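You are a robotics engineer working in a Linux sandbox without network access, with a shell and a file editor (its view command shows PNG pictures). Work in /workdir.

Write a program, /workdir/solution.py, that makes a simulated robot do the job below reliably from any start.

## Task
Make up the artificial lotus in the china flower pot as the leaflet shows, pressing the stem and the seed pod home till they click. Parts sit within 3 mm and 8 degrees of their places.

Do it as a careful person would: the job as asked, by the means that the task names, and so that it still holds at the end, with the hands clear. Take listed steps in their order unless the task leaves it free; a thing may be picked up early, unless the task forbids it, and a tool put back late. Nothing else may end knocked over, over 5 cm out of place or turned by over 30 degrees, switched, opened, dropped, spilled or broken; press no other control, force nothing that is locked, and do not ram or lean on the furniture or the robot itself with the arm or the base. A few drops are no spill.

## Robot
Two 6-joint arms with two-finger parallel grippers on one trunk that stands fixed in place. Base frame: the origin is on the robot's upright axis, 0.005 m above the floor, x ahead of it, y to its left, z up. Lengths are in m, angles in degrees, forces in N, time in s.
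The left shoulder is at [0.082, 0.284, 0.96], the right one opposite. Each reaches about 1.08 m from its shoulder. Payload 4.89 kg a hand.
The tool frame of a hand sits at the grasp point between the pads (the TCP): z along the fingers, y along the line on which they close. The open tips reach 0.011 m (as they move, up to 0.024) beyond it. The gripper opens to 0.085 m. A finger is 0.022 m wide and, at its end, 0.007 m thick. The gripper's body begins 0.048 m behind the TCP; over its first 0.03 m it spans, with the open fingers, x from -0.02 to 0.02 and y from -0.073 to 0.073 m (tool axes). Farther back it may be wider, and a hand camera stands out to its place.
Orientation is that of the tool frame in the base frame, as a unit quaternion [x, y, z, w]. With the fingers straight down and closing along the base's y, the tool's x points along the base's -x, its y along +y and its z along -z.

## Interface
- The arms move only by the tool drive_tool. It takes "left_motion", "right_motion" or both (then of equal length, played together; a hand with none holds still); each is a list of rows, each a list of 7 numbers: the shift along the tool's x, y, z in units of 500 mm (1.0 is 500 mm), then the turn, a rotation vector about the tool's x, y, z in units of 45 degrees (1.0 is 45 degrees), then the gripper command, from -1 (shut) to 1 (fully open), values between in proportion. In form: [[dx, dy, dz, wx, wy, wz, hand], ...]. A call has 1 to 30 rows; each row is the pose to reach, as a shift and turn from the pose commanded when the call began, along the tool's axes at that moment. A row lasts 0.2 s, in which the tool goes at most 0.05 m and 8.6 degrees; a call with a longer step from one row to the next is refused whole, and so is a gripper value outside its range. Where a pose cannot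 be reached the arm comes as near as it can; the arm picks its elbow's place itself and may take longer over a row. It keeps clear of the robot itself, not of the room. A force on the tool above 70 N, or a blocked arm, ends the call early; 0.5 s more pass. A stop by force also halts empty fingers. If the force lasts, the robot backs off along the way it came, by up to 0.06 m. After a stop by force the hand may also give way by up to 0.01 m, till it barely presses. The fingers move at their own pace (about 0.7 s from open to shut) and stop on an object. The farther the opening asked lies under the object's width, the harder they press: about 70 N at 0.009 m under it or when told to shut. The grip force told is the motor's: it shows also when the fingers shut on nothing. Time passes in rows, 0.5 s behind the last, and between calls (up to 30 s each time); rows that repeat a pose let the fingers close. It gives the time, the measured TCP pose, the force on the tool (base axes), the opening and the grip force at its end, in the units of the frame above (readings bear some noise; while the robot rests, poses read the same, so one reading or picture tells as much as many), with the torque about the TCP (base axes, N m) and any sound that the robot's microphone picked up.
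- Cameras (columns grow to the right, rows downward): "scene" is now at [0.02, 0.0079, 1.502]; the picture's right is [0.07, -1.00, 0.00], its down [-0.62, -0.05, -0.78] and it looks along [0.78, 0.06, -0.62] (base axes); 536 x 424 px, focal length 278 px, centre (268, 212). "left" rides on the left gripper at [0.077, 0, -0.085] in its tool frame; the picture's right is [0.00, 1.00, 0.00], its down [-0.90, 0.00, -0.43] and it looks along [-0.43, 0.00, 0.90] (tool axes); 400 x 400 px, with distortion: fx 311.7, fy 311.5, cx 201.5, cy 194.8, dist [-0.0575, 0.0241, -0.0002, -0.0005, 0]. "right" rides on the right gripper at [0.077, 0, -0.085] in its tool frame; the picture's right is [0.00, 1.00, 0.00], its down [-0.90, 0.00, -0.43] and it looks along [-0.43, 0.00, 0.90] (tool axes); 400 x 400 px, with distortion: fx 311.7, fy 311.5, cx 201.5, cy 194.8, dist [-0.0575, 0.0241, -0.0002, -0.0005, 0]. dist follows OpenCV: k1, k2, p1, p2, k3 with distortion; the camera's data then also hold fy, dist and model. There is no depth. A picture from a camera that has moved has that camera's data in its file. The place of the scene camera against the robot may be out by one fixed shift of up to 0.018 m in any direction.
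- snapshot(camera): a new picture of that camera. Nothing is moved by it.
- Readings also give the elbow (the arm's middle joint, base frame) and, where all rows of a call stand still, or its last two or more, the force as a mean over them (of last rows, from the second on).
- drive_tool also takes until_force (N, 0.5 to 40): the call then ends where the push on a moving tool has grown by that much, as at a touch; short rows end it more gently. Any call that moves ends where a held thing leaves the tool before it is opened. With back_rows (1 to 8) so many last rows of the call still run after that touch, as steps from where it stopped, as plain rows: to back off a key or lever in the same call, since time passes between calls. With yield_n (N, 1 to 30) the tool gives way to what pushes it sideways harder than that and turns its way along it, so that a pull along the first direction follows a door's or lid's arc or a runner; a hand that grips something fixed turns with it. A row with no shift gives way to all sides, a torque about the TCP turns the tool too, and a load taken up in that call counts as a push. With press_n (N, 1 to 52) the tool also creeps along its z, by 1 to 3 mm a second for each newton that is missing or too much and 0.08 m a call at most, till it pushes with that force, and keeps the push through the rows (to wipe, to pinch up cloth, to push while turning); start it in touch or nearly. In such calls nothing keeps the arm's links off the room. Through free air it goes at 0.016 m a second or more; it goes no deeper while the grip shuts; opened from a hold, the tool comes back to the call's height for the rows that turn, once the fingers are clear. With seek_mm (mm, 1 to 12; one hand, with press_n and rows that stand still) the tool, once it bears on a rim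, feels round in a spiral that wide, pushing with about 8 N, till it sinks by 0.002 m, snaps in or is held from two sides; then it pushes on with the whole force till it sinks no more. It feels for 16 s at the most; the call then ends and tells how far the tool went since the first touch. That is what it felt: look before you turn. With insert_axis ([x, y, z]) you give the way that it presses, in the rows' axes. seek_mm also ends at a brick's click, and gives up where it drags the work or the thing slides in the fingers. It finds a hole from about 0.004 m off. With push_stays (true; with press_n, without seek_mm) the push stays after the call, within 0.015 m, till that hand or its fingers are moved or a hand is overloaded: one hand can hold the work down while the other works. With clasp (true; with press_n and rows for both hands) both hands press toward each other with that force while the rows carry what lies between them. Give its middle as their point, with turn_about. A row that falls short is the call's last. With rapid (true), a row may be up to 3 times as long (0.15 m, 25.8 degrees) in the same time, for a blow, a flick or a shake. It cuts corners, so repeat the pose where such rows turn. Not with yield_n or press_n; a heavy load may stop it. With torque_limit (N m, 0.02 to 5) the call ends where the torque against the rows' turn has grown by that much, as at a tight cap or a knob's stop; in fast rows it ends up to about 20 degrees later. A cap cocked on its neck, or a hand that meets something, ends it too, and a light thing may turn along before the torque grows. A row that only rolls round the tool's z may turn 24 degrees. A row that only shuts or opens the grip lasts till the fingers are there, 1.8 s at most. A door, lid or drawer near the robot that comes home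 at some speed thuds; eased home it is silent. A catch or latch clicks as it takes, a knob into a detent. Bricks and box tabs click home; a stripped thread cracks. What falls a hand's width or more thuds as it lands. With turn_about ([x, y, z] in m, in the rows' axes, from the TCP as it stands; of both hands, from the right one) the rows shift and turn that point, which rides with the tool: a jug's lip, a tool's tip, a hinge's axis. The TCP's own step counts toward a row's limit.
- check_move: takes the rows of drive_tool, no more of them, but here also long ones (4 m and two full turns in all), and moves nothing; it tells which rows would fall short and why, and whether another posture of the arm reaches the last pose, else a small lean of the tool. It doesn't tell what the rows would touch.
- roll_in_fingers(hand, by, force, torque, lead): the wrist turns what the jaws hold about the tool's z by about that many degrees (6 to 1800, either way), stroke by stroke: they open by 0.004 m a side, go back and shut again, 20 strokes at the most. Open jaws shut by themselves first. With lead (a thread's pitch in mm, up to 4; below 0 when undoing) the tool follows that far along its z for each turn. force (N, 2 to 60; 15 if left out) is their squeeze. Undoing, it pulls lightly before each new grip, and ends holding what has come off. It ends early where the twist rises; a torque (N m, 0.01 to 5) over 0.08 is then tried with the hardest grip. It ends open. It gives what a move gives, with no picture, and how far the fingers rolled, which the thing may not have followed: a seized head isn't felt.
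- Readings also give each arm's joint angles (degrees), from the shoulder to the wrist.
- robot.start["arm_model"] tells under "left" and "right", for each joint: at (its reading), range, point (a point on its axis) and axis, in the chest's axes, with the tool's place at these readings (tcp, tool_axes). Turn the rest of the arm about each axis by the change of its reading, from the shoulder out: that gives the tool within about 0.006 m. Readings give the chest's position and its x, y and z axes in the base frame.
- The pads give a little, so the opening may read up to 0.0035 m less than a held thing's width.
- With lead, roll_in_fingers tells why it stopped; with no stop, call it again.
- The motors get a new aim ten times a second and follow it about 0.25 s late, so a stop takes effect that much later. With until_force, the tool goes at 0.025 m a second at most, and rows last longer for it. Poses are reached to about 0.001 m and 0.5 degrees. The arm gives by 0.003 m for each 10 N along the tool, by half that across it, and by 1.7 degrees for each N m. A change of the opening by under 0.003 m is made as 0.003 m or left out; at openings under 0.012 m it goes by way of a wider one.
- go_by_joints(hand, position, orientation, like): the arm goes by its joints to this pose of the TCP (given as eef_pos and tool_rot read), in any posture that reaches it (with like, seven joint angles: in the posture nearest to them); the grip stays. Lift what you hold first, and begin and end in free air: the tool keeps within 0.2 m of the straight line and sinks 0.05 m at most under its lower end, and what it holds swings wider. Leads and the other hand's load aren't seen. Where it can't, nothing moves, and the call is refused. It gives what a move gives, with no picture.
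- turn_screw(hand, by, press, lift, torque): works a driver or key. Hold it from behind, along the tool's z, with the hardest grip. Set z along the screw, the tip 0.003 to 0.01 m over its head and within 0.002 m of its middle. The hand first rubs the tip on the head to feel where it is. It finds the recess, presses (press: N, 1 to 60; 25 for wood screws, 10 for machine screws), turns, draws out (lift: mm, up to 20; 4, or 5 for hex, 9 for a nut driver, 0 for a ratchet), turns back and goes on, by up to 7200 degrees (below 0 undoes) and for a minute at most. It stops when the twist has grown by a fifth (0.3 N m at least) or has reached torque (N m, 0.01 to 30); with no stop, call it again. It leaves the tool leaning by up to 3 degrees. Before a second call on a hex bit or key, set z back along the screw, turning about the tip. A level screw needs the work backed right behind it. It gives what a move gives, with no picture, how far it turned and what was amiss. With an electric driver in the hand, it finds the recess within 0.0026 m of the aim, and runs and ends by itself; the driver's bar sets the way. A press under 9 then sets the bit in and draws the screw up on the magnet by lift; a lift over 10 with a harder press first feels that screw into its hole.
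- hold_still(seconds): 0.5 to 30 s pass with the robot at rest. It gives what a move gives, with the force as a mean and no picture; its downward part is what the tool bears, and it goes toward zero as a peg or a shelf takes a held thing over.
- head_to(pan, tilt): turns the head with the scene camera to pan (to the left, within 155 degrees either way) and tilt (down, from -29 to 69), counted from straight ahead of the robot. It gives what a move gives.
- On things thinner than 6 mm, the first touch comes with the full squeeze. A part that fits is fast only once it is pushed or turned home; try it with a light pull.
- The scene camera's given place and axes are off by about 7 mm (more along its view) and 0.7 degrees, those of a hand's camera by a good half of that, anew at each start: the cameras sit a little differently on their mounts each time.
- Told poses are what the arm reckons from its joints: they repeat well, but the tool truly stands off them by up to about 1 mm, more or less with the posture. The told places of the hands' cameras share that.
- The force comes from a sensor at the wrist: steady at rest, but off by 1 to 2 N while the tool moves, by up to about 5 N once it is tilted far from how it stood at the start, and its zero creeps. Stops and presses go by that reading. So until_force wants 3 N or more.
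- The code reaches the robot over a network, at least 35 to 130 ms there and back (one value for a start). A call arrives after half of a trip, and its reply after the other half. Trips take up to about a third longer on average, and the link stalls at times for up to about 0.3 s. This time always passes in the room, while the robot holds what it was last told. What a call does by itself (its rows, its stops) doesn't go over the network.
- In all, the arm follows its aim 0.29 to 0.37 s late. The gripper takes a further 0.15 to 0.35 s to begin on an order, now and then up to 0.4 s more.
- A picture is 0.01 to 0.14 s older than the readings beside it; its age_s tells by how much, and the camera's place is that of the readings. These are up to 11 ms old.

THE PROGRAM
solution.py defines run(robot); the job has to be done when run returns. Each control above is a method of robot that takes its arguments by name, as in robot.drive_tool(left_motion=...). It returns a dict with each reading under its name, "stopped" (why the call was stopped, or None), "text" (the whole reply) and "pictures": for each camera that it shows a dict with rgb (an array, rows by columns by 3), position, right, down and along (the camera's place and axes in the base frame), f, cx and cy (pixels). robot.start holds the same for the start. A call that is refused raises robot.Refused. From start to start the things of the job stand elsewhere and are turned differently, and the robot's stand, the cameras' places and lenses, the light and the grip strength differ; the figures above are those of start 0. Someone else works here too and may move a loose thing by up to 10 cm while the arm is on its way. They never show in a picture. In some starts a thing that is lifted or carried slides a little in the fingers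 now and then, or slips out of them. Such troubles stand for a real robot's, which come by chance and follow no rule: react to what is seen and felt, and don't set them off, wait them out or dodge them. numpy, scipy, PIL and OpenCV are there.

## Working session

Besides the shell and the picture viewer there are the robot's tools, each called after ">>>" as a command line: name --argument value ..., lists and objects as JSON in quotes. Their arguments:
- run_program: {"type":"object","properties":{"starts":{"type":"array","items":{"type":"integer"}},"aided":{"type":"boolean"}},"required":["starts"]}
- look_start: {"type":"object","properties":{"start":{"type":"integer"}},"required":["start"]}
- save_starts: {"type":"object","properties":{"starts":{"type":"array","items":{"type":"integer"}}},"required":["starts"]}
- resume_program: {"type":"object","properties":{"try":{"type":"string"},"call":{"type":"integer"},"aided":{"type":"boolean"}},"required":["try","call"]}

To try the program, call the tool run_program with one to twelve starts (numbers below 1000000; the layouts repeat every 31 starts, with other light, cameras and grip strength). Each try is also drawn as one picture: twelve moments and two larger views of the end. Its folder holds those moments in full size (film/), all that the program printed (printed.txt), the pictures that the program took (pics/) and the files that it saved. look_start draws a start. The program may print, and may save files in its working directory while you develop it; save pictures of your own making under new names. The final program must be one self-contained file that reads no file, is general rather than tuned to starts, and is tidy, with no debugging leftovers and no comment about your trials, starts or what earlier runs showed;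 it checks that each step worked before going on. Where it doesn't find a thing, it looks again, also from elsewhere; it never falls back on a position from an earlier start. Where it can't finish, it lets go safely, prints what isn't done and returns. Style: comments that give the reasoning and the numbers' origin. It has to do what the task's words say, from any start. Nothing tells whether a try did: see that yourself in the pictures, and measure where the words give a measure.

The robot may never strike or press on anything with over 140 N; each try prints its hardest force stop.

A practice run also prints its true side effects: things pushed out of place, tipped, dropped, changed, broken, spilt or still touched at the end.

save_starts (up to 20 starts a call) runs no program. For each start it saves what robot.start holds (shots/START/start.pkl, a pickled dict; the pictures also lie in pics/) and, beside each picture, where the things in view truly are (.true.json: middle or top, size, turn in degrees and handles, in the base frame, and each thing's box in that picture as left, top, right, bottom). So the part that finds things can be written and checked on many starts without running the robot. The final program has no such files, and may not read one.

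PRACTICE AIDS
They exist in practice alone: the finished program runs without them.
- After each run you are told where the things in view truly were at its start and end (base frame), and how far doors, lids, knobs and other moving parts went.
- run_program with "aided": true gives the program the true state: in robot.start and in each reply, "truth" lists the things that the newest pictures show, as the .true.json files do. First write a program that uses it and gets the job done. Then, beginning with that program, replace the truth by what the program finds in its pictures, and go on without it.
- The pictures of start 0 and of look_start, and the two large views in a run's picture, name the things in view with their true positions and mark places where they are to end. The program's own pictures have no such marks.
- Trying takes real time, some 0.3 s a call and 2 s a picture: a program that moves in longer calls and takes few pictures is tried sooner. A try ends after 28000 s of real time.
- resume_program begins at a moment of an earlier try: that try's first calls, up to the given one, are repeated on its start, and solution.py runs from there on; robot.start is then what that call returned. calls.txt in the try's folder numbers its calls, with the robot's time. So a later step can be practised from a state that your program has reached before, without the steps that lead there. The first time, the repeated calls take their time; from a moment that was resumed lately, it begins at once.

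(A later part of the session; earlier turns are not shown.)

```bash
cd /workdir && ls && cat build.sh && wc -l m_*.py devlog.py && cat m_motion.py m_view.py
```

```text
build.sh
dev.py
devlog.py
ex1.py
ex2.py
ex3.py
ex4.py
ex5.py
ex6.py
geo.py
kin.py
lib0.py
m_arm.py
m_job.py
m_motion.py
m_parts.py
m_see.py
m_view.py
mont.py
mounts.pkl
off.py
pics
runs
shots
show.py
slides.py
slides2.py
solution.py
start0
t1.py
t10.py
t11.py
t12.py
t13.py
t14.py
t15.py
t16.py
t2.py
t3.py
t4.py
t5.py
t6.py
t7.py
t8.py
t9.py
v
#!/bin/bash
cd /workdir
M="m_motion.py m_view.py m_see.py m_parts.py m_arm.py m_job.py"
if [ "$1" = final ]; then cat $M | grep -v '#D$' > solution.py; else cat $M devlog.py $2 > solution.py; fi
python3 -c "import solution" && wc -l solution.py
   75 m_arm.py
  458 m_job.py
  149 m_motion.py
   68 m_parts.py
  196 m_see.py
  120 m_view.py
   59 devlog.py
 1125 total
import numpy as np
import cv2
from scipy.optimize import least_squares
from scipy.spatial.transform import Rotation

UP = np.array([0.0, 0.0, 1.0])
HANDS = ("left", "right")
SIDE = {"left": -1.0, "right": 1.0}
SHOULDER = np.array([0.06, -0.42, 0.96])
UPPER_ARM, FOREARM, WRIST_SIDE, WRIST_OUT, HAND_LENGTH = 0.425, 0.392, 0.134, 0.1, 0.242
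CAMERA = np.array([0.077, 0.0, -0.085])
FULL_OPEN = 0.085
CORNER = np.array([-0.011, 0.0, 0.024])


def flat(angle):
    a = np.radians(angle)
    return np.stack([np.cos(a), np.sin(a), np.zeros_like(a)], -1)


def wrap(angle, period=360.0):
    return (angle + period / 2) % period - period / 2


def tool_axes(heading, tilt):
    ahead, t = flat(heading), np.radians(tilt)[..., None]
    z, x = np.sin(t) * ahead - np.cos(t) * UP, np.cos(t) * ahead + np.sin(t) * UP
    return np.stack([x, np.cross(z, x), z], -1)


def pose(point, heading, tilt):
    return np.array([*point, heading, tilt], float)


def raised(q, height):
    return q + np.array([0, 0, height, 0, 0])


def tcp_of(q):
    axes = tool_axes(q[..., 3], q[..., 4])
    return q[..., :3] - axes @ CORNER, axes


def finger_length(opening):
    return np.interp(opening, [0.0, 0.02, 0.034, 0.06, 0.085], [0.0245, 0.024, 0.023, 0.019, 0.011])


def dot(a, b):
    return np.sum(a * b, -1)


def arm_shape(hand, q):
    s = SIDE[hand]
    base = SHOULDER * [1, s, 1]
    tcp, axes = tcp_of(q)
    z = axes[..., 2]
    wrist = tcp - HAND_LENGTH * z
    d = wrist - base
    plane = np.degrees(np.arctan2(d[:, 1], d[:, 0]) - s * np.arcsin(np.minimum(WRIST_SIDE / np.hypot(d[:, 0], d[:, 1]), 1)))
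    normal = flat(plane + 90)
    out = np.cross(z, normal)
    out /= np.linalg.norm(out, axis=1, keepdims=True)
    knuckle = wrist - WRIST_OUT * out
    cuff = knuckle - WRIST_SIDE * s * normal
    stretch = np.linalg.norm(cuff - base, axis=1)
    roll = s * np.degrees(np.arctan2(dot(np.cross(-out, axes[..., 0]), z), dot(-out, axes[..., 0])))
    rough = 180 - s * (q[:, 3] - plane)
    roll = rough + wrap(roll - rough)
    line = (cuff - base) / stretch[:, None]
    along = np.minimum((UPPER_ARM ** 2 - FOREARM ** 2 + stretch ** 2) / (2 * stretch), UPPER_ARM)[:, None]
    elbow = base + along * line + np.sqrt(UPPER_ARM ** 2 - along ** 2) * np.cross(line, normal)
    balls = [(tcp + axes @ np.array(c), r) for c, r in (
        ((0, -0.05, -0.06), 0.024), ((0, 0.05, -0.06), 0.024), ((0, 0, -0.06), 0.024), ((0, -0.025, -0.1), 0.04),
        ((0, 0.025, -0.1), 0.04), ((0, 0, -0.14), 0.044), ((0, 0, -0.19), 0.044), ((0, 0, -0.24), 0.046),
        ((0, 0, -0.27), 0.046), (CAMERA, 0.03))]
    balls += [(wrist - k * out, 0.046) for k in (0.05, 0.1, 0.13)]
    balls += [(knuckle - k * s * normal, 0.046) for k in (0.045, 0.09, 0.13, 0.16)]
    balls += [(cuff + k * (elbow - cuff), 0.046 + 0.02 * k) for k in (0.12, 0.24, 0.36, 0.48, 0.6, 0.8, 1.0)]
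    return stretch, roll, np.stack([b[0] for b in balls], 1), np.array([b[1] for b in balls])


def post_gap(points, post):
    centre, radius, top = post
    side = np.linalg.norm(points[..., :2] - centre[:2], axis=-1) - radius
    above = points[..., 2] - top
    return np.where((side > 0) & (above > 0), np.hypot(side, above), np.maximum(side, above))


class Room:
    def __init__(self, centre, facing):
        self.centre, self.facing = np.array(centre, float), facing
        self.posts = []

    def local(self, points):
        return (points - self.centre) @ np.array([flat(self.facing - 90), flat(self.facing), UP]).T

    def leaflet_gap(self, points):
        x, y, z = np.moveaxis(self.local(points), -1, 0)
        return np.max([(0.18 - y) * 0.883 + z * 0.469, z - 0.265, abs(x) - 0.32], 0)

    def judge(self, hand, q):
        q = np.atleast_2d(q)
        stretch, roll, balls, radii = arm_shape(hand, q)
        local = self.local(balls)
        gaps = [local[..., 2], self.leaflet_gap(balls), local[..., 0] + 0.66] + [post_gap(balls, p) for p in self.posts]
        return stretch, roll, (np.min(gaps, 0) - radii).min(1)

    def ease(self, hand, q):
        stretch, roll, gap = self.judge(hand, q)
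        return np.min([(0.811 - stretch) / 0.03, (stretch - 0.25) / 0.03, (172 - abs(roll)) / 15, (gap - 0.005) / 0.025], 0)


def between(way, step=0.045, turn=8.0):
    poses = []
    for a, b in zip(way, way[1:]):
        shift = np.linalg.norm(b[:3] - a[:3])
        swing = np.hypot(*(b[3:] - a[3:]))
        n = max(1, int(np.ceil(max(shift / step, swing / turn))))
        poses += [a + (b - a) * k / n for k in range(1, n + 1)]
    return np.array(poses)


def park_pose(room, hand, heading):
    s = SIDE[hand]
    point = SHOULDER * [1, s, 0] + 0.45 * flat(room.facing) + 0.1 * s * flat(room.facing + 90)
    return pose(point + UP * (room.centre[2] + 0.3), heading, 0)


def find_way(room, hand, start, goal, radius=0.03, hang=0.0):
    base = SHOULDER * [1, SIDE[hand], 1]
    ways = [[start, goal]]
    for back in (0.0, 0.04, 0.1, 0.2):
        for top in (max(start[2], goal[2]), room.centre[2] + 0.27 + hang, room.centre[2] + 0.33 + hang):
            vias = []
            for q in (start, goal):
                via = q.copy()
                via[:2] += back * (base - q[:3])[:2] / np.linalg.norm((base - q[:3])[:2])
                via[2] = max(top, q[2])
                vias.append(via)
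            ways += [[start, vias[0], goal], [start, vias[1], goal], [start, *vias, goal],
                     [start, vias[0], park_pose(room, hand, start[3]), park_pose(room, hand, goal[3]), vias[1], goal]]

    def cost(way):
        q = between(way, 0.015, 5.0)
        low = q[:, :3] - UP * hang
        gap = np.min([room.leaflet_gap(low) - radius] + [post_gap(low, (c, r + radius, t)) for c, r, t in room.posts], 0)
        return np.sum(np.maximum(0.6 - np.minimum(room.ease(hand, q), gap / 0.025), 0) ** 3) + 1e-3 * len(q)

    return min(ways, key=cost)[1:]


OPPONENT = np.float32([[1, 0, 0.2], [-1, -1, 0.2], [0, 1, 0.2]])


class View:
    def __init__(self, picture, mount=None, cast=(0.0, 0.0), hand=None):
        self.picture, self.rgb = picture, picture["rgb"].astype(np.float32)
        self.mount = np.zeros(6) if mount is None else mount
        self.told_axes = Rotation.from_matrix(np.array([picture[k] for k in ("right", "down", "along")]).T).as_matrix()
        self.middle = np.array([picture["cx"], picture["cy"]])
        self.focal = np.array([picture["f"], picture.get("fy", picture["f"])])
        self.dist = np.array(picture.get("dist", np.zeros(5)), float)
        smooth = cv2.GaussianBlur(self.rgb, (0, 0), 0.7)
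        self.tone = np.log(smooth + 10) @ OPPONENT - np.float32([*cast, 0])
        self.shade = np.log(smooth + 80) @ OPPONENT * np.float32([1.6, 1.6, 2])
        self.clear = np.zeros(smooth.shape[:2], np.uint8)
        self.clear[3:-3, 3:-3] = 1
        if hand:
            self.hide_hand(*hand)

    def hide_hand(self, tcp, axes, opening):
        pad, tip = opening / 2 - 0.0005, finger_length(opening)
        finger = [(0.012, pad, tip + 0.001), (0.012, pad + 0.01, tip + 0.001), (0.012, pad, tip - 0.04), (0.012, pad + 0.018, tip - 0.04)]
        links = [(0.015, pad + 0.002, tip - 0.036), (0.015, pad + 0.022, tip - 0.036), (0.02, pad + 0.036, tip - 0.05),
                 (0.02, pad + 0.002, tip - 0.045), (0.02, 0.075, -0.06), (0.02, 0.006, -0.07)]
        palm = [(0.02, 0, -0.046), (0.02, 0.04, -0.046), (0.02, 0, -0.07)]
        for side in (-1, 1):
            for corners in (finger, links, palm):
                hull = np.array([(k * x, side * y, z) for x, y, z in corners for k in (-1, 1)])
                cv2.fillConvexPoly(self.clear, cv2.convexHull(np.round(self.project(tcp + hull @ axes.T)).astype(np.int32)), 0)

    @property
    def position(self):
        return self.picture["position"] + self.told_axes @ self.mount[:3]

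    @property
    def axes(self):
        return self.told_axes @ cv2.Rodrigues(self.mount[3:6])[0]

    def project(self, points):
        c = (points - self.position) @ self.axes
        depth = np.maximum(c[..., 2], 1e-3)
        x, y = c[..., 0] / depth, c[..., 1] / depth
        k1, k2, p1, p2, k3 = self.dist
        r2 = np.minimum(x * x + y * y, 2.0)
        gain = 1 + r2 * (k1 + r2 * (k2 + r2 * k3))
        return self.middle + self.focal * np.stack([x * gain + 2 * p1 * x * y + p2 * (r2 + 2 * x * x),
                                                    y * gain + 2 * p2 * x * y + p1 * (r2 + 2 * y * y)], -1)

    def rays(self, pixels):
        plain = ((np.asarray(pixels, float) - self.middle) / self.focal).reshape(-1, 1, 2)
        plain = cv2.undistortPoints(plain, np.eye(3), self.dist).reshape(-1, 2)
        return np.c_[plain, np.ones(len(plain))] @ self.axes.T

    def on_level(self, pixels, z):
        rays = self.rays(pixels)
        return self.position + rays * ((z - self.position[2]) / rays[:, 2:])

    def sample(self, pixels, image=None):
        pixels = pixels.astype(np.float32)
        return cv2.remap(self.rgb if image is None else image, pixels[..., 0], pixels[..., 1], cv2.INTER_LINEAR,
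                         borderMode=cv2.BORDER_REPLICATE)

    def plan(self, centre, half, cell, image=None):
        return self.sample(self.project(level_grid(centre, half, cell)), image)


def level_grid(centre, half, cell):
    steps = np.arange(-round(half / cell), round(half / cell) + 1) * cell
    x, y = np.meshgrid(steps, steps)
    return centre + np.stack([x, y, np.zeros_like(x)], -1)


def peak(scores):
    row, col = np.unravel_index(np.argmax(scores[1:-1, 1:-1]), np.subtract(scores.shape, 2))
    near = scores[row:row + 3, col:col + 3]
    shift = [np.clip((c - a) / (2 * max(2 * b - a - c, 1e-9)), -1, 1) for a, b, c in (near[1], near[:, 1])]
    return np.array([col + 1 + shift[0], row + 1 + shift[1]]), near[1, 1]


def calibrate(views, gravel):
    mount, cell, half, patch = views[0].mount, 0.0004, 0.07, 19
    spots = np.array([r * flat(a) for r, n in ((0.019, 6), (0.031, 12)) for a in np.arange(n) * 360 / n])
    cells = np.round((spots[:, :2] + half) / cell).astype(int)
    spots[:, :2] = cells * cell - half
    gravel = gravel.copy()

    def texture(view):
        grey = np.log(view.plan(gravel, half, cell).sum(-1) + 20)
        return cv2.GaussianBlur(grey, (0, 0), 1.0) - cv2.GaussianBlur(grey, (0, 0), 10)

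    for _ in range(4):
        plans = [texture(v) for v in views]
        mid, core = round(half / cell), 70
        found = []
        for view, plan in zip(views, plans):
            place, _ = peak(cv2.matchTemplate(plan, plans[0][mid - core:mid + core + 1, mid - core:mid + core + 1], cv2.TM_CCOEFF_NORMED))
            rough = np.clip(np.round(place + core - mid).astype(int), -65, 65)
            points, good = [], []
            for spot, (x, y) in zip(spots, cells):
                u, v = rough + (x, y)
                place, score = peak(cv2.matchTemplate(plan[v - patch - 8:v + patch + 9, u - patch - 8:u + patch + 9],
                                                      plans[0][y - patch:y + patch + 1, x - patch:x + patch + 1], cv2.TM_CCOEFF_NORMED))
                points.append(gravel + spot + np.append(rough + place - 8, 0) * cell)
                good.append(score > 0.75)
            found.append((view.project(np.array(points)), np.array(good)))

        def misfit(x):
            mount[:] = x[:6]
            points = views[0].on_level(found[0][0], x[6])
            errors = [(v.project(points) - pixels)[good] for v, (pixels, good) in zip(views[1:], found[1:]) if good.sum() > 8]
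            errors = [((e - 0.85 * e.mean(0)) / 0.15).ravel() for e in errors]
            return np.concatenate(errors + [x[:6] / [0.01, 0.01, 0.015, 0.02, 0.02, 0.02]])

        middle = views[0].project(gravel)
        fit = least_squares(misfit, np.append(mount, gravel[2]), loss="soft_l1", x_scale=0.001)
        mount[:] = fit.x[:6]
        gravel = views[0].on_level(middle, fit.x[6])[0]
    return gravel, np.sqrt(np.mean(fit.fun ** 2)), [int(g.sum()) for _, g in found]
```

```bash
cd /workdir && cat m_see.py m_parts.py
```

```text
GREEN, YELLOW, PINK, RED, WHITE = (-0.44, -0.58), (0.11, -0.82), (0.37, 0.2), (0.64, 0.24), (0.04, -0.02)


class Shape:
    def __init__(self, name, fold=1, petal=(), circles=(), drums=(), colours=()):
        self.name, self.fold, self.period = name, fold, 360.0 / fold
        self.drums = drums
        points, tangents = [np.zeros((0, 3))], [np.zeros((0, 3))]
        turns = [Rotation.from_euler("z", k * self.period, degrees=True) for k in range(fold)]
        for a, b in zip(np.array(petal, float), np.array(petal[1:], float)):
            piece = a + np.array([[0.25], [0.75]]) * (b - a)
            for turn in turns:
                for mirror in ([1, 1, 1], [1, -1, 1]):
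                    points.append(turn.apply(piece * mirror))
                    tangents.append(turn.apply([(b - a) * mirror] * 2))
        for offset, radius, z, count in circles:
            around = np.arange(count) * 360.0 / count
            for turn in turns if offset else turns[:1]:
                points.append(turn.apply([offset, 0, z]) + radius * flat(around))
                tangents.append(flat(around + 90))
        self.points, self.tangents = np.vstack(points) / 1000, np.vstack(tangents)
        self.tangents /= np.linalg.norm(self.tangents, axis=1, keepdims=True)
        self.colours = [((radius * flat(np.arange(count) * 360.0 / count + start) + z * UP) / 1000, colour)
                        for radius, z, count, start, colour in colours]

    def edges(self, eye):
        points, tangents = [self.points], [self.tangents]
        toward, distance = np.degrees(np.arctan2(eye[1], eye[0])), np.hypot(eye[0], eye[1]) * 1000
        for radius, low, high, shows in self.drums:
            graze = np.degrees(np.arccos(min(radius / max(distance, 1e-6), 1)))
            around = np.arange(-172.5, 180, 15)
            for word, z, pick in (("top", high, abs(around) >= graze), ("foot", low, abs(around) < graze)):
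                if word in shows:
                    points.append((radius * flat(toward + around[pick]) + z * UP) / 1000)
                    tangents.append(flat(toward + around[pick] + 90))
            if "sides" in shows and graze > 60:
                heights = np.arange(low + 1, high, 2.5)[:, None] * UP
                for side in (-graze, graze):
                    points.append((radius * flat(np.float64(toward + side)) + heights) / 1000)
                    tangents.append(np.tile(UP, (len(heights), 1)))
        return np.vstack(points), np.vstack(tangents)


def stance(place):
    return cv2.Rodrigues(np.radians([place[4], place[5], 0.0]))[0] @ cv2.Rodrigues(np.radians([0.0, 0.0, place[3]]))[0]


def place_of(point, axes):
    lean = np.cross(UP, axes[:, 2])
    lean *= np.arccos(np.clip(axes[2, 2], -1, 1)) / max(np.linalg.norm(lean), 1e-12)
    upright = cv2.Rodrigues(-lean)[0] @ axes
    return np.array([*point, *np.degrees([np.arctan2(upright[1, 0], upright[0, 0]), *lean[:2]])])


def find_edges(view, shape, point, axes, reach):
    own, tangents = shape.edges((view.position - point) @ axes)
    points = point + own @ axes.T
    pixels = view.project(points)
    along = view.project(points + 1e-4 * tangents @ axes.T) - pixels
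    along /= np.linalg.norm(along, axis=1, keepdims=True) + 1e-12
    normal = along[:, ::-1] * [1, -1]
    steps = np.arange(-reach - 1.5, reach + 1.6, 0.5)
    line = pixels[:, None] + steps[:, None] * normal[:, None]
    lines = [view.sample(line + k * along[:, None], view.shade) for k in (-1, 0, 1)]
    tone, skew = np.mean(lines, 0), np.linalg.norm(lines[2] - lines[0], axis=2)[:, 3:-3]
    clear = view.sample(line, view.clear) > 0
    slope = np.linalg.norm(tone[:, 4:] - tone[:, :-4], axis=2)
    a, b, c = slope[:, :-2], slope[:, 1:-1], slope[:, 2:]
    steps = steps[3:-3]
    merit = np.where((b >= a) & (b > c) & (b > 0.05) & clear[:, 2:-4] & clear[:, 4:-2], b * np.exp(-(steps / reach) ** 2), 0)
    rows, best = np.arange(len(own)), merit.argmax(1)
    a, b, c = a[rows, best], b[rows, best], c[rows, best]
    offset = steps[best] + 0.25 * (c - a) / np.maximum(2 * b - a - c, 1e-6)
    seen = clear[:, clear.shape[1] // 2]
    found = seen & (merit[rows, best] > 0) & (skew[rows, best] < 0.6 * b)
    return own[found], (pixels + offset[:, None] * normal)[found], normal[found], seen


def fit_shape(views, shape, guess, leeway, reaches=(6, 4, 2.5, 2), share=0.6, pivot=0.0, heading=0.0, tries=0):
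    leeway, frame, guess_axes = np.array(leeway, float), stance([0, 0, 0, heading, 0, 0]), stance(guess)
    lever = guess_axes[:, 2] * pivot

    def moved(x):
        change = x * leeway
        turn = cv2.Rodrigues(frame @ np.radians(change[[4, 5, 3]]))[0]
        return guess[:3] + frame @ change[:3] + lever - turn @ lever, turn @ guess_axes

    def offsets(x, edges):
        point, axes = moved(x)
        return np.concatenate([dot(view.project(point + own @ axes.T) - pixels, normal) for view, (own, pixels, normal, _) in zip(views, edges)])

    def misfit(x, edges, scale):
        errors = offsets(x, edges) / scale
        return np.append(np.sign(errors) * np.sqrt(np.log1p(errors ** 2)) * scale, 0.7 * x)

    def refine(x):
        for reach in reaches:
            edges = [find_edges(view, shape, *moved(x), reach) for view in views]
            x = least_squares(misfit, x, args=(edges, reach / 4), max_nfev=20).x
        seen = np.concatenate([e[3] for e in edges])
        return place_of(*moved(x)), np.sum(abs(offsets(x, edges)) < 0.9) / max(seen.sum(), share * len(seen), 30) - 0.002 * x @ x

    def promise(x):
        return np.sum(np.exp(-(offsets(x, [find_edges(view, shape, *moved(x), 8) for view in views]) / 5) ** 2))

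    starts = sorted(np.random.default_rng(0).normal(size=(tries, 6)) * (leeway > 0), key=promise)[-5:]
    return max((refine(x) for x in [np.zeros(6)] + starts), key=lambda f: f[1])


def likeness(tone, colour):
    strength = float(np.hypot(*colour))
    chroma = tone[..., :2] / np.maximum(np.linalg.norm(tone[..., :2], axis=-1, keepdims=True) / max(1.15 * strength, 0.55), 1)
    return np.exp(-np.sum((chroma - np.float32(colour)) ** 2, -1) / (0.13 + 0.25 * strength) ** 2)


def spot(view, shape, centre, half, cell):
    toward = view.position - centre
    points, tangents = shape.edges(np.array([0.0, 0.0, toward[2]]))
    size = np.hypot(points[:, 0], points[:, 1]).max()
    inner = round(half / cell)
    rim = int(size / cell) + 2
    layers, pitch = {}, 4 * cell

    def layer(z):
        level = round(z / pitch)
        if level not in layers:
            pixels = view.project(level_grid(centre + UP * level * pitch, (inner + rim) * cell, cell))
            blur = max(0.4 * cell * view.focal[0] / np.linalg.norm(toward), 0.3)
            tone, clear = view.sample(pixels, cv2.GaussianBlur(view.tone, (0, 0), blur)), view.sample(pixels, view.clear).astype(np.float32)
            gy, gx = np.gradient(tone, axis=(0, 1))
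            xx, yy, xy = (cv2.GaussianBlur(dot(a, b) * clear, (0, 0), 0.8) for a, b in ((gx, gx), (gy, gy), (gx, gy)))
            power = clear / (xx + yy + 0.035 ** 2)
            layers[level] = np.stack([(xx - yy) * power, 2 * xy * power, clear]), tone, {}
        return layers[level]

    def window(image, point):
        x, y = rim + np.round(point[:2] / cell).astype(int)
        return image[..., y:y + 2 * inner + 1, x:x + 2 * inner + 1]

    turns = np.linspace(0, shape.period, 1 if shape.fold == 1 else max(6, int(np.radians(shape.period) * size / (2.5 * cell))), endpoint=False)
    scores = []
    for turn in turns:
        axes = stance([0, 0, 0, turn, 0, 0])
        outline, seen = 0.0, 0.0
        for point, (tx, ty, _) in zip(points @ axes.T, tangents @ axes.T):
            field = window(layer(point[2])[0], point)
            outline = outline + (field[0] * float(ty * ty - tx * tx) - field[1] * float(2 * tx * ty)) / float(tx * tx + ty * ty)
            seen = seen + field[2]
        score = outline / np.maximum(seen, 0.6 * len(points))
        for probes, colour in shape.colours:
            match, seen = 0.25, 0.5
            for point in probes @ axes.T:
                field, tone, likes = layer(point[2])
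                if colour not in likes:
                    likes[colour] = likeness(tone, colour) * field[2]
                match, seen = match + window(likes[colour], point), seen + window(field[2], point)
            score = score * np.minimum(0.3 + 1.4 * match / seen, 1)
        scores.append(score)
    return best_cells(np.array(scores), turns, centre, cell)


def spot_stem(view, shape, centre, half, cell):
    green = likeness(view.tone, GREEN) * view.clear
    ridge = np.clip(green - cv2.GaussianBlur(green, (0, 0), 10), 0, 0.3) / 0.3
    top = shape.drums[0][2] / 1000
    along = np.mean([view.plan(centre + UP * z, half, cell, ridge) for z in np.linspace(0.2, 1, 12) * top], 0)
    return best_cells((along - 0.3 * view.plan(centre + UP * (top + 0.015), half, cell, ridge))[None], [0.0], centre, cell)


def best_cells(scores, turns, centre, cell):
    best, which, middle = scores.max(0), scores.argmax(0), scores.shape[1] // 2
    places = []
    for _ in range(3):
        y, x = np.unravel_index(best.argmax(), best.shape)
        places.append(np.array([*(centre + np.array([x - middle, y - middle, 0]) * cell), turns[which[y, x]], 0, 0]))
        cv2.circle(best, (int(x), int(y)), 6, -1, -1)
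    return places


def colour_match(view, shape, place):
    match = 1.0
    for probes, colour in shape.colours:
        pixels = view.project(place[:3] + probes @ stance(place).T)[None]
        clear = view.sample(pixels, view.clear)
        match *= min(0.3 + 2 * (np.sum(likeness(view.sample(pixels, view.tone), colour) * clear) + 0.1) / (clear.sum() + 0.5), 1)
    return match


def detect(view, shape, centre, half, cell=0.002, rise=0.001, lean=0):
    found = []
    for guess in (spot if len(shape.points) else spot_stem)(view, shape, centre, half, cell):
        place, quality = fit_shape([view], shape, guess, [0.004, 0.004, rise + 0.0005 * lean, 6, lean, lean])
        found.append((place, quality * colour_match(view, shape, place)))
    return max(found, key=lambda f: f[1])


BOARD_SIZE = (0.74, 0.3)


def find_board(view):
    cell, half = 0.005, 200
    wide, deep = (round(size / 2 / cell) for size in BOARD_SIZE)

    def match(z, facings):
        middle = np.array([0.7, 0.0, z])
        plan = cv2.GaussianBlur(view.plan(middle, half * cell, cell, np.where(view.clear, view.tone[..., 2], np.nan)), (0, 0), 1.0)
        for facing in facings:
            turned = cv2.warpAffine(plan, cv2.getRotationMatrix2D((half, half), float(facing), 1), plan.shape, borderMode=cv2.BORDER_REPLICATE)
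            ahead, across = (cv2.blur(np.nan_to_num(np.tanh((np.roll(turned, -2, axis) - np.roll(turned, 2, axis)) / 0.2)), box)
                             for axis, box in ((1, (1, 2 * wide + 1)), (0, (2 * deep + 1, 1))))
            sides = [np.roll(ahead, -deep, 1), -np.roll(ahead, deep, 1), np.roll(across, -wide, 0), -np.roll(across, wide, 0)]
            score = (sum(sides) + 2 * np.minimum(sides[0], sides[1])) / 6
            y, x = np.unravel_index(score.argmax(), score.shape)
            yield score[y, x], facing, middle + cell * ((x - half) * flat(facing) + (y - half) * flat(facing + 90))

    _, facing, centre = max((m for z in np.arange(0.6, 0.92, 0.03) for m in match(z, np.arange(-60, 61, 3.0))), key=lambda m: m[0])
    return max((m for z in centre[2] + np.arange(-0.03, 0.031, 0.005) for m in match(z, facing + np.arange(-2, 2.1, 0.5))), key=lambda m: m[0])


BORE = [(0, 3.75, 12, 12)]
POT = Shape("pot", circles=[(0, 46.8, 77.7, 36), (0, 4.45, 73.8, 8)], drums=[(52.9, 60, 76.9, "top")])
STEM = Shape("stem", drums=[(3.5, 110, 165, "top sides"), (5.5, 60, 110, "sides"), (7.5, 25, 60, "foot sides")],
             colours=[(0, 90, 1, 0, GREEN), (0, 150, 1, 0, GREEN)])
STEM_ENDS = Shape("stem", drums=[(3.5, 150, 165, "top sides"), (7.5, 25, 40, "foot sides")])
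LEAVES = Shape("leaf collar", 2, [(13.9, 12.6, 7.5), (23.9, 19.4, 11.2), (36.3, 24.6, 14.7), (49, 25.9, 17.4), (61.3, 22.4, 18.9),
                                  (71.3, 14.3, 19.5), (77.6, 0.5, 18.6)], [(0, 5.7, 16, 12)], colours=[(45, 17, 2, 0, GREEN)])
CALYX = Shape("calyx", 5, [(11, 4.8, 3.5), (18.6, 9.1, 5.1), (25.4, 10.6, 6.1), (32.6, 8.3, 6.4), (39.1, 1.5, 5.6)], BORE,
              colours=[(25, 6, 5, 0, GREEN)])
LARGE = Shape("large petal ring", 8, [(46, 19.4, 16), (54.2, 16.4, 18.4), (63.4, 9.4, 20.7), (70.1, 0.2, 21.8)], BORE,
              colours=[(50, 17, 8, 0, RED)])
MIDDLE = Shape("middle petal ring", 7, [(35, 17.1, 20.4), (41.8, 14.6, 24.5), (48.8, 8.3, 29.1), (53.6, 0.6, 32)], BORE,
               colours=[(38, 21, 7, 0, PINK)])
SMALL = Shape("small petal ring", 6, [(22.5, 13.1, 17.1), (27.8, 14, 22.1), (33.8, 8.6, 29.6), (37.6, 0.4, 34.9)], BORE,
              colours=[(26, 19, 6, 0, WHITE)])
POD = Shape("seed pod", 6, circles=[(0, 1.7, 28, 6), (7.8, 1.7, 28, 6)], drums=[(13, 14, 27, "top")], colours=[(10.5, 28, 6, 30, YELLOW)])

GRAVEL, RIM, TIP, SHOULDER_LEDGE = 0.0743, 0.0777, 0.217, 0.16


class Part:
    def __init__(self, shape, size, seat, turn, width, contact, pad, tilts, square=None, clicks=False, stand=0.0):
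        self.shape, self.name, (self.radius, self.height) = shape, shape.name, size
        self.seat, self.turn, self.width, self.contact, self.pad = seat, turn, width, contact, np.array([pad[0], 0, pad[1]])
        self.tilts, self.square, self.clicks, self.stand = tilts, square, clicks, stand
        self.hang = self.grip_pose(np.zeros(6), 0.0, tilts[0])[2]

    def grip_pose(self, place, heading, tilt):
        if self.square is not None:
            heading -= wrap(heading - place[3] - self.square, self.shape.period)
        return pose(place[:3] + stance(place)[:, 2] * self.contact + tool_axes(heading, tilt) @ (CORNER - self.pad), heading, tilt)


PAD_CORNER, TILTS = (-0.0105, 0.024), (38, 30, 45, 22)
PARTS = [
    Part(STEM, (0.008, 0.167), 0.05, 0, 0.007, 0.133, (0, 0.008), (10, 18, 26, 34, 42), clicks=True, stand=0.005),
    Part(LEAVES, (0.078, 0.02), 0.11, 0, 0.0212, 0.004, PAD_CORNER, (38, 44), square=0),
    Part(CALYX, (0.04, 0.012), 0.16, 0, 0.0165, 0.005, PAD_CORNER, TILTS),
    Part(LARGE, (0.07, 0.022), 0.172, 25, 0.016, 0.0055, PAD_CORNER, TILTS),
    Part(MIDDLE, (0.054, 0.032), 0.184, 50, 0.016, 0.007, PAD_CORNER, TILTS),
    Part(SMALL, (0.038, 0.035), 0.196, 75, 0.075, 0.035, (-0.002, 0.004), TILTS, square=30),
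    Part(POD, (0.013, 0.028), 0.208, 0, 0.026, 0.024, (-0.002, 0.014), (12, 20, 28, 36, 44), clicks=True),
]
```

```bash
cd /workdir && cat m_arm.py devlog.py
```

```text
class Trouble(Exception):
    pass


class Stuck(Exception):
    pass


class Arm:
    def __init__(self, robot, hand):
        self.robot, self.hand = robot, hand
        self.mount, self.cast = np.zeros(6), np.zeros(2)
        self.clicks = 0
        self.read(robot.start)
        self.jaws = FULL_OPEN

    def read(self, reply):
        h = self.hand
        self.tcp = np.array(reply[h + "_eef_pos"])
        self.axes = Rotation.from_quat(reply[h + "_tool_rot"]).as_matrix()
        self.force = np.array(reply[h + "_contact_force"])
        self.opening, self.squeeze = reply[h + "_opening"], reply[h + "_gripper_force"]
        self.clicks += any(line.startswith("heard") and ("snap" in line or "click" in line) for line in reply["text"].split("\n"))
        joints = reply[h + "_joint angles"]
        rough = SIDE[h] * (180 + joints[0] - joints[6])
        heading = rough + wrap(np.degrees(np.arctan2(self.axes[1, 1], self.axes[0, 1])) + 90 - rough)
        tilt = np.degrees(np.arctan2(self.axes[2, 0], -self.axes[2, 2]))
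        self.at = pose(self.tcp + self.axes @ CORNER, heading, tilt)
        return reply["stopped"]

    def drive(self, rows, **options):
        grip = np.full(len(rows), np.clip(2 * self.jaws / FULL_OPEN - 1, -1, 1))
        return self.read(self.robot.drive_tool(**{self.hand + "_motion": np.c_[rows, grip].tolist()}, **options))

    def play(self, poses, **options):
        while len(poses):
            count = min(30, max(1, int(np.sum(np.cumsum(abs(poses[:, 3] - self.at[3]) > 160) == 0))))
            tcp, axes = tcp_of(poses[:count])
            shift = (tcp - self.tcp) @ self.axes / 0.5
            turn = Rotation.from_matrix(self.axes.T @ axes).as_rotvec(degrees=True) / 45
            stopped = self.drive(np.c_[shift, turn], **options)
            if stopped:
                return stopped
            poses = poses[count:]
        return None

    def move(self, *way, step=0.045):
        stopped = self.play(np.vstack([between([self.at, *way], step), way[-1]]))
        if stopped:
            raise Trouble(stopped)

    def settle(self, q):
        for _ in range(3):
            if np.linalg.norm(self.at[:2] - q[:2]) < 0.0002 and abs(self.at[2] - q[2]) < 0.0005:
                break
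            self.move(q, step=0.01)

    def feel_down(self, q, near=0.002):
        for _ in range(8):
            before = self.at[2]
            if not self.play(between([self.at, raised(q, -0.005)], 0.0015), until_force=4):
                return False
            if self.at[2] < q[2] + near or before - self.at[2] < 0.0005:
                break
        return True

    def set_jaws(self, opening):
        self.jaws = opening
        self.drive(np.zeros((3, 6)))

    def look(self):
        picture = self.robot.snapshot(camera=self.hand)["pictures"][self.hand]
        return View(picture, self.mount, self.cast, (self.tcp, self.axes, self.opening))


import pickle, traceback
SHOTS = []; TRUTH = {}; NOTE = []
TN = {None: ('china flower pot', 0), 'stem': ('lotus stem', 0), 'calyx': ('lotus calyx', .0037), 'middle petal ring': ('middle petal ring', .0026), 'seed pod': ('lotus seed pod', 0)}
def note_truth(r):
    t = r.get('truth')
    if t:
        if isinstance(t, dict): t = t.get('things', t)
        for x in t: TRUTH[x['name']] = dict(x, n=len(SHOTS))
class spy:
    def __init__(s, robot):
        s.r = robot; s.start = s.last = robot.start; note_truth(robot.start); s.n = 0; globals()['SPY'] = s
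    def __getattr__(s, name):
        def call(**kw):
            s.n += 1
            r = getattr(s.r, name)(**kw)
            if name == 'snapshot':
                h = kw['camera']; note_truth(r); pic = dict(r['pictures'][h]); pic.update(name=traceback.extract_stack()[-3].name + '/' + traceback.extract_stack()[-4].name, hand=h, truth=dict(TRUTH), call=s.n)
                if h != 'scene':
                    pic.update(tool=(np.array(s.last[h + '_eef_pos']), Rotation.from_quat(s.last[h + '_tool_rot']).as_matrix()), opening=s.last[h + '_opening'], mount=ARMS[h].mount.copy(), cast=ARMS[h].cast.copy())
                SHOTS.append(pic)
            else:
                s.last = r
                for l in r['text'].split('\n'):
                    if l.startswith('heard') and 'snap' not in l: print('  !!', s.n, l); NOTE.append(l)
                if r['stopped'] and 'force on the tool changed' not in r['stopped']: print('  !!', s.n, r['stopped']); NOTE.append(r['stopped'][-70:])
            return r
        return call
ARMS = {}
_init = Arm.__init__
def _init2(s, robot, hand): _init(s, robot, hand); ARMS[hand] = s
Arm.__init__ = _init2
_t = Trouble.__init__
def _t2(s, *a): _t(s, *a); NOTE.append(str(a[0])[:70])
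Trouble.__init__ = _t2; Stuck.__init__ = _t2
def fmt(v):
    if isinstance(v, (float, np.floating)): return f'{v:.2f}'
    if isinstance(v, np.ndarray): return '[' + ' '.join(f'{x:.1f}' for x in v) + ']'
    return str(v)
def err(part, place):
    n, off = TN.get(part and part.name, (part and part.name, 0)); t = TRUTH.get(n)
    if not t: return fmt(place * [1000, 1000, 1000, 1, 1, 1])
    p = np.array([*t['centre'][:2], t['foot_top_z'][0]]) - off * flat(t['yaw'])
    return fmt(np.r_[(place[:3] - p) * 1000, wrap(place[3] - t['yaw'], part.shape.period) if part and part.shape.fold > 1 else 0, place[4:]]) + f" t{t['tilt']}" + ('(old)' if t['n'] < len(SHOTS) - 3 else '')
def D(msg, part=None, place=None, q=None, was=None, **kw):
    print(f'{SPY.n}/{len(SHOTS)}', msg, (part.name[:6] if part else ''), '' if place is None else err(part, place) + f' q{q:.2f}', '' if was is None else 'was ' + err(part, was), *[f'{k}={fmt(v)}' for k, v in kw.items()])
def enderr(part):
    n, off = TN.get(part.name, (part.name, 0)); t, pot = TRUTH[n], TRUTH['china flower pot']
    p = np.array([*t['centre'][:2], t['foot_top_z'][0]]) - off * flat(t['yaw']) - [*pot['centre'][:2], pot['foot_top_z'][0] + part.seat]
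    return f"{np.linalg.norm(p) * 1000:.1f}/{wrap(t['yaw'] - pot['yaw'] - part.turn, part.shape.period):.0f}"
_run = run
def run(robot):
    try: _run(robot)
    finally:
        pickle.dump(SHOTS, open('shots.pkl', 'wb'))
        try: print('END', *[f"{p.name[:5]}:{e}" for p in PARTS for e in [enderr(p)]])
        except Exception as e: pass
        print(' ' * 3000); print('NOTES', NOTE)
```

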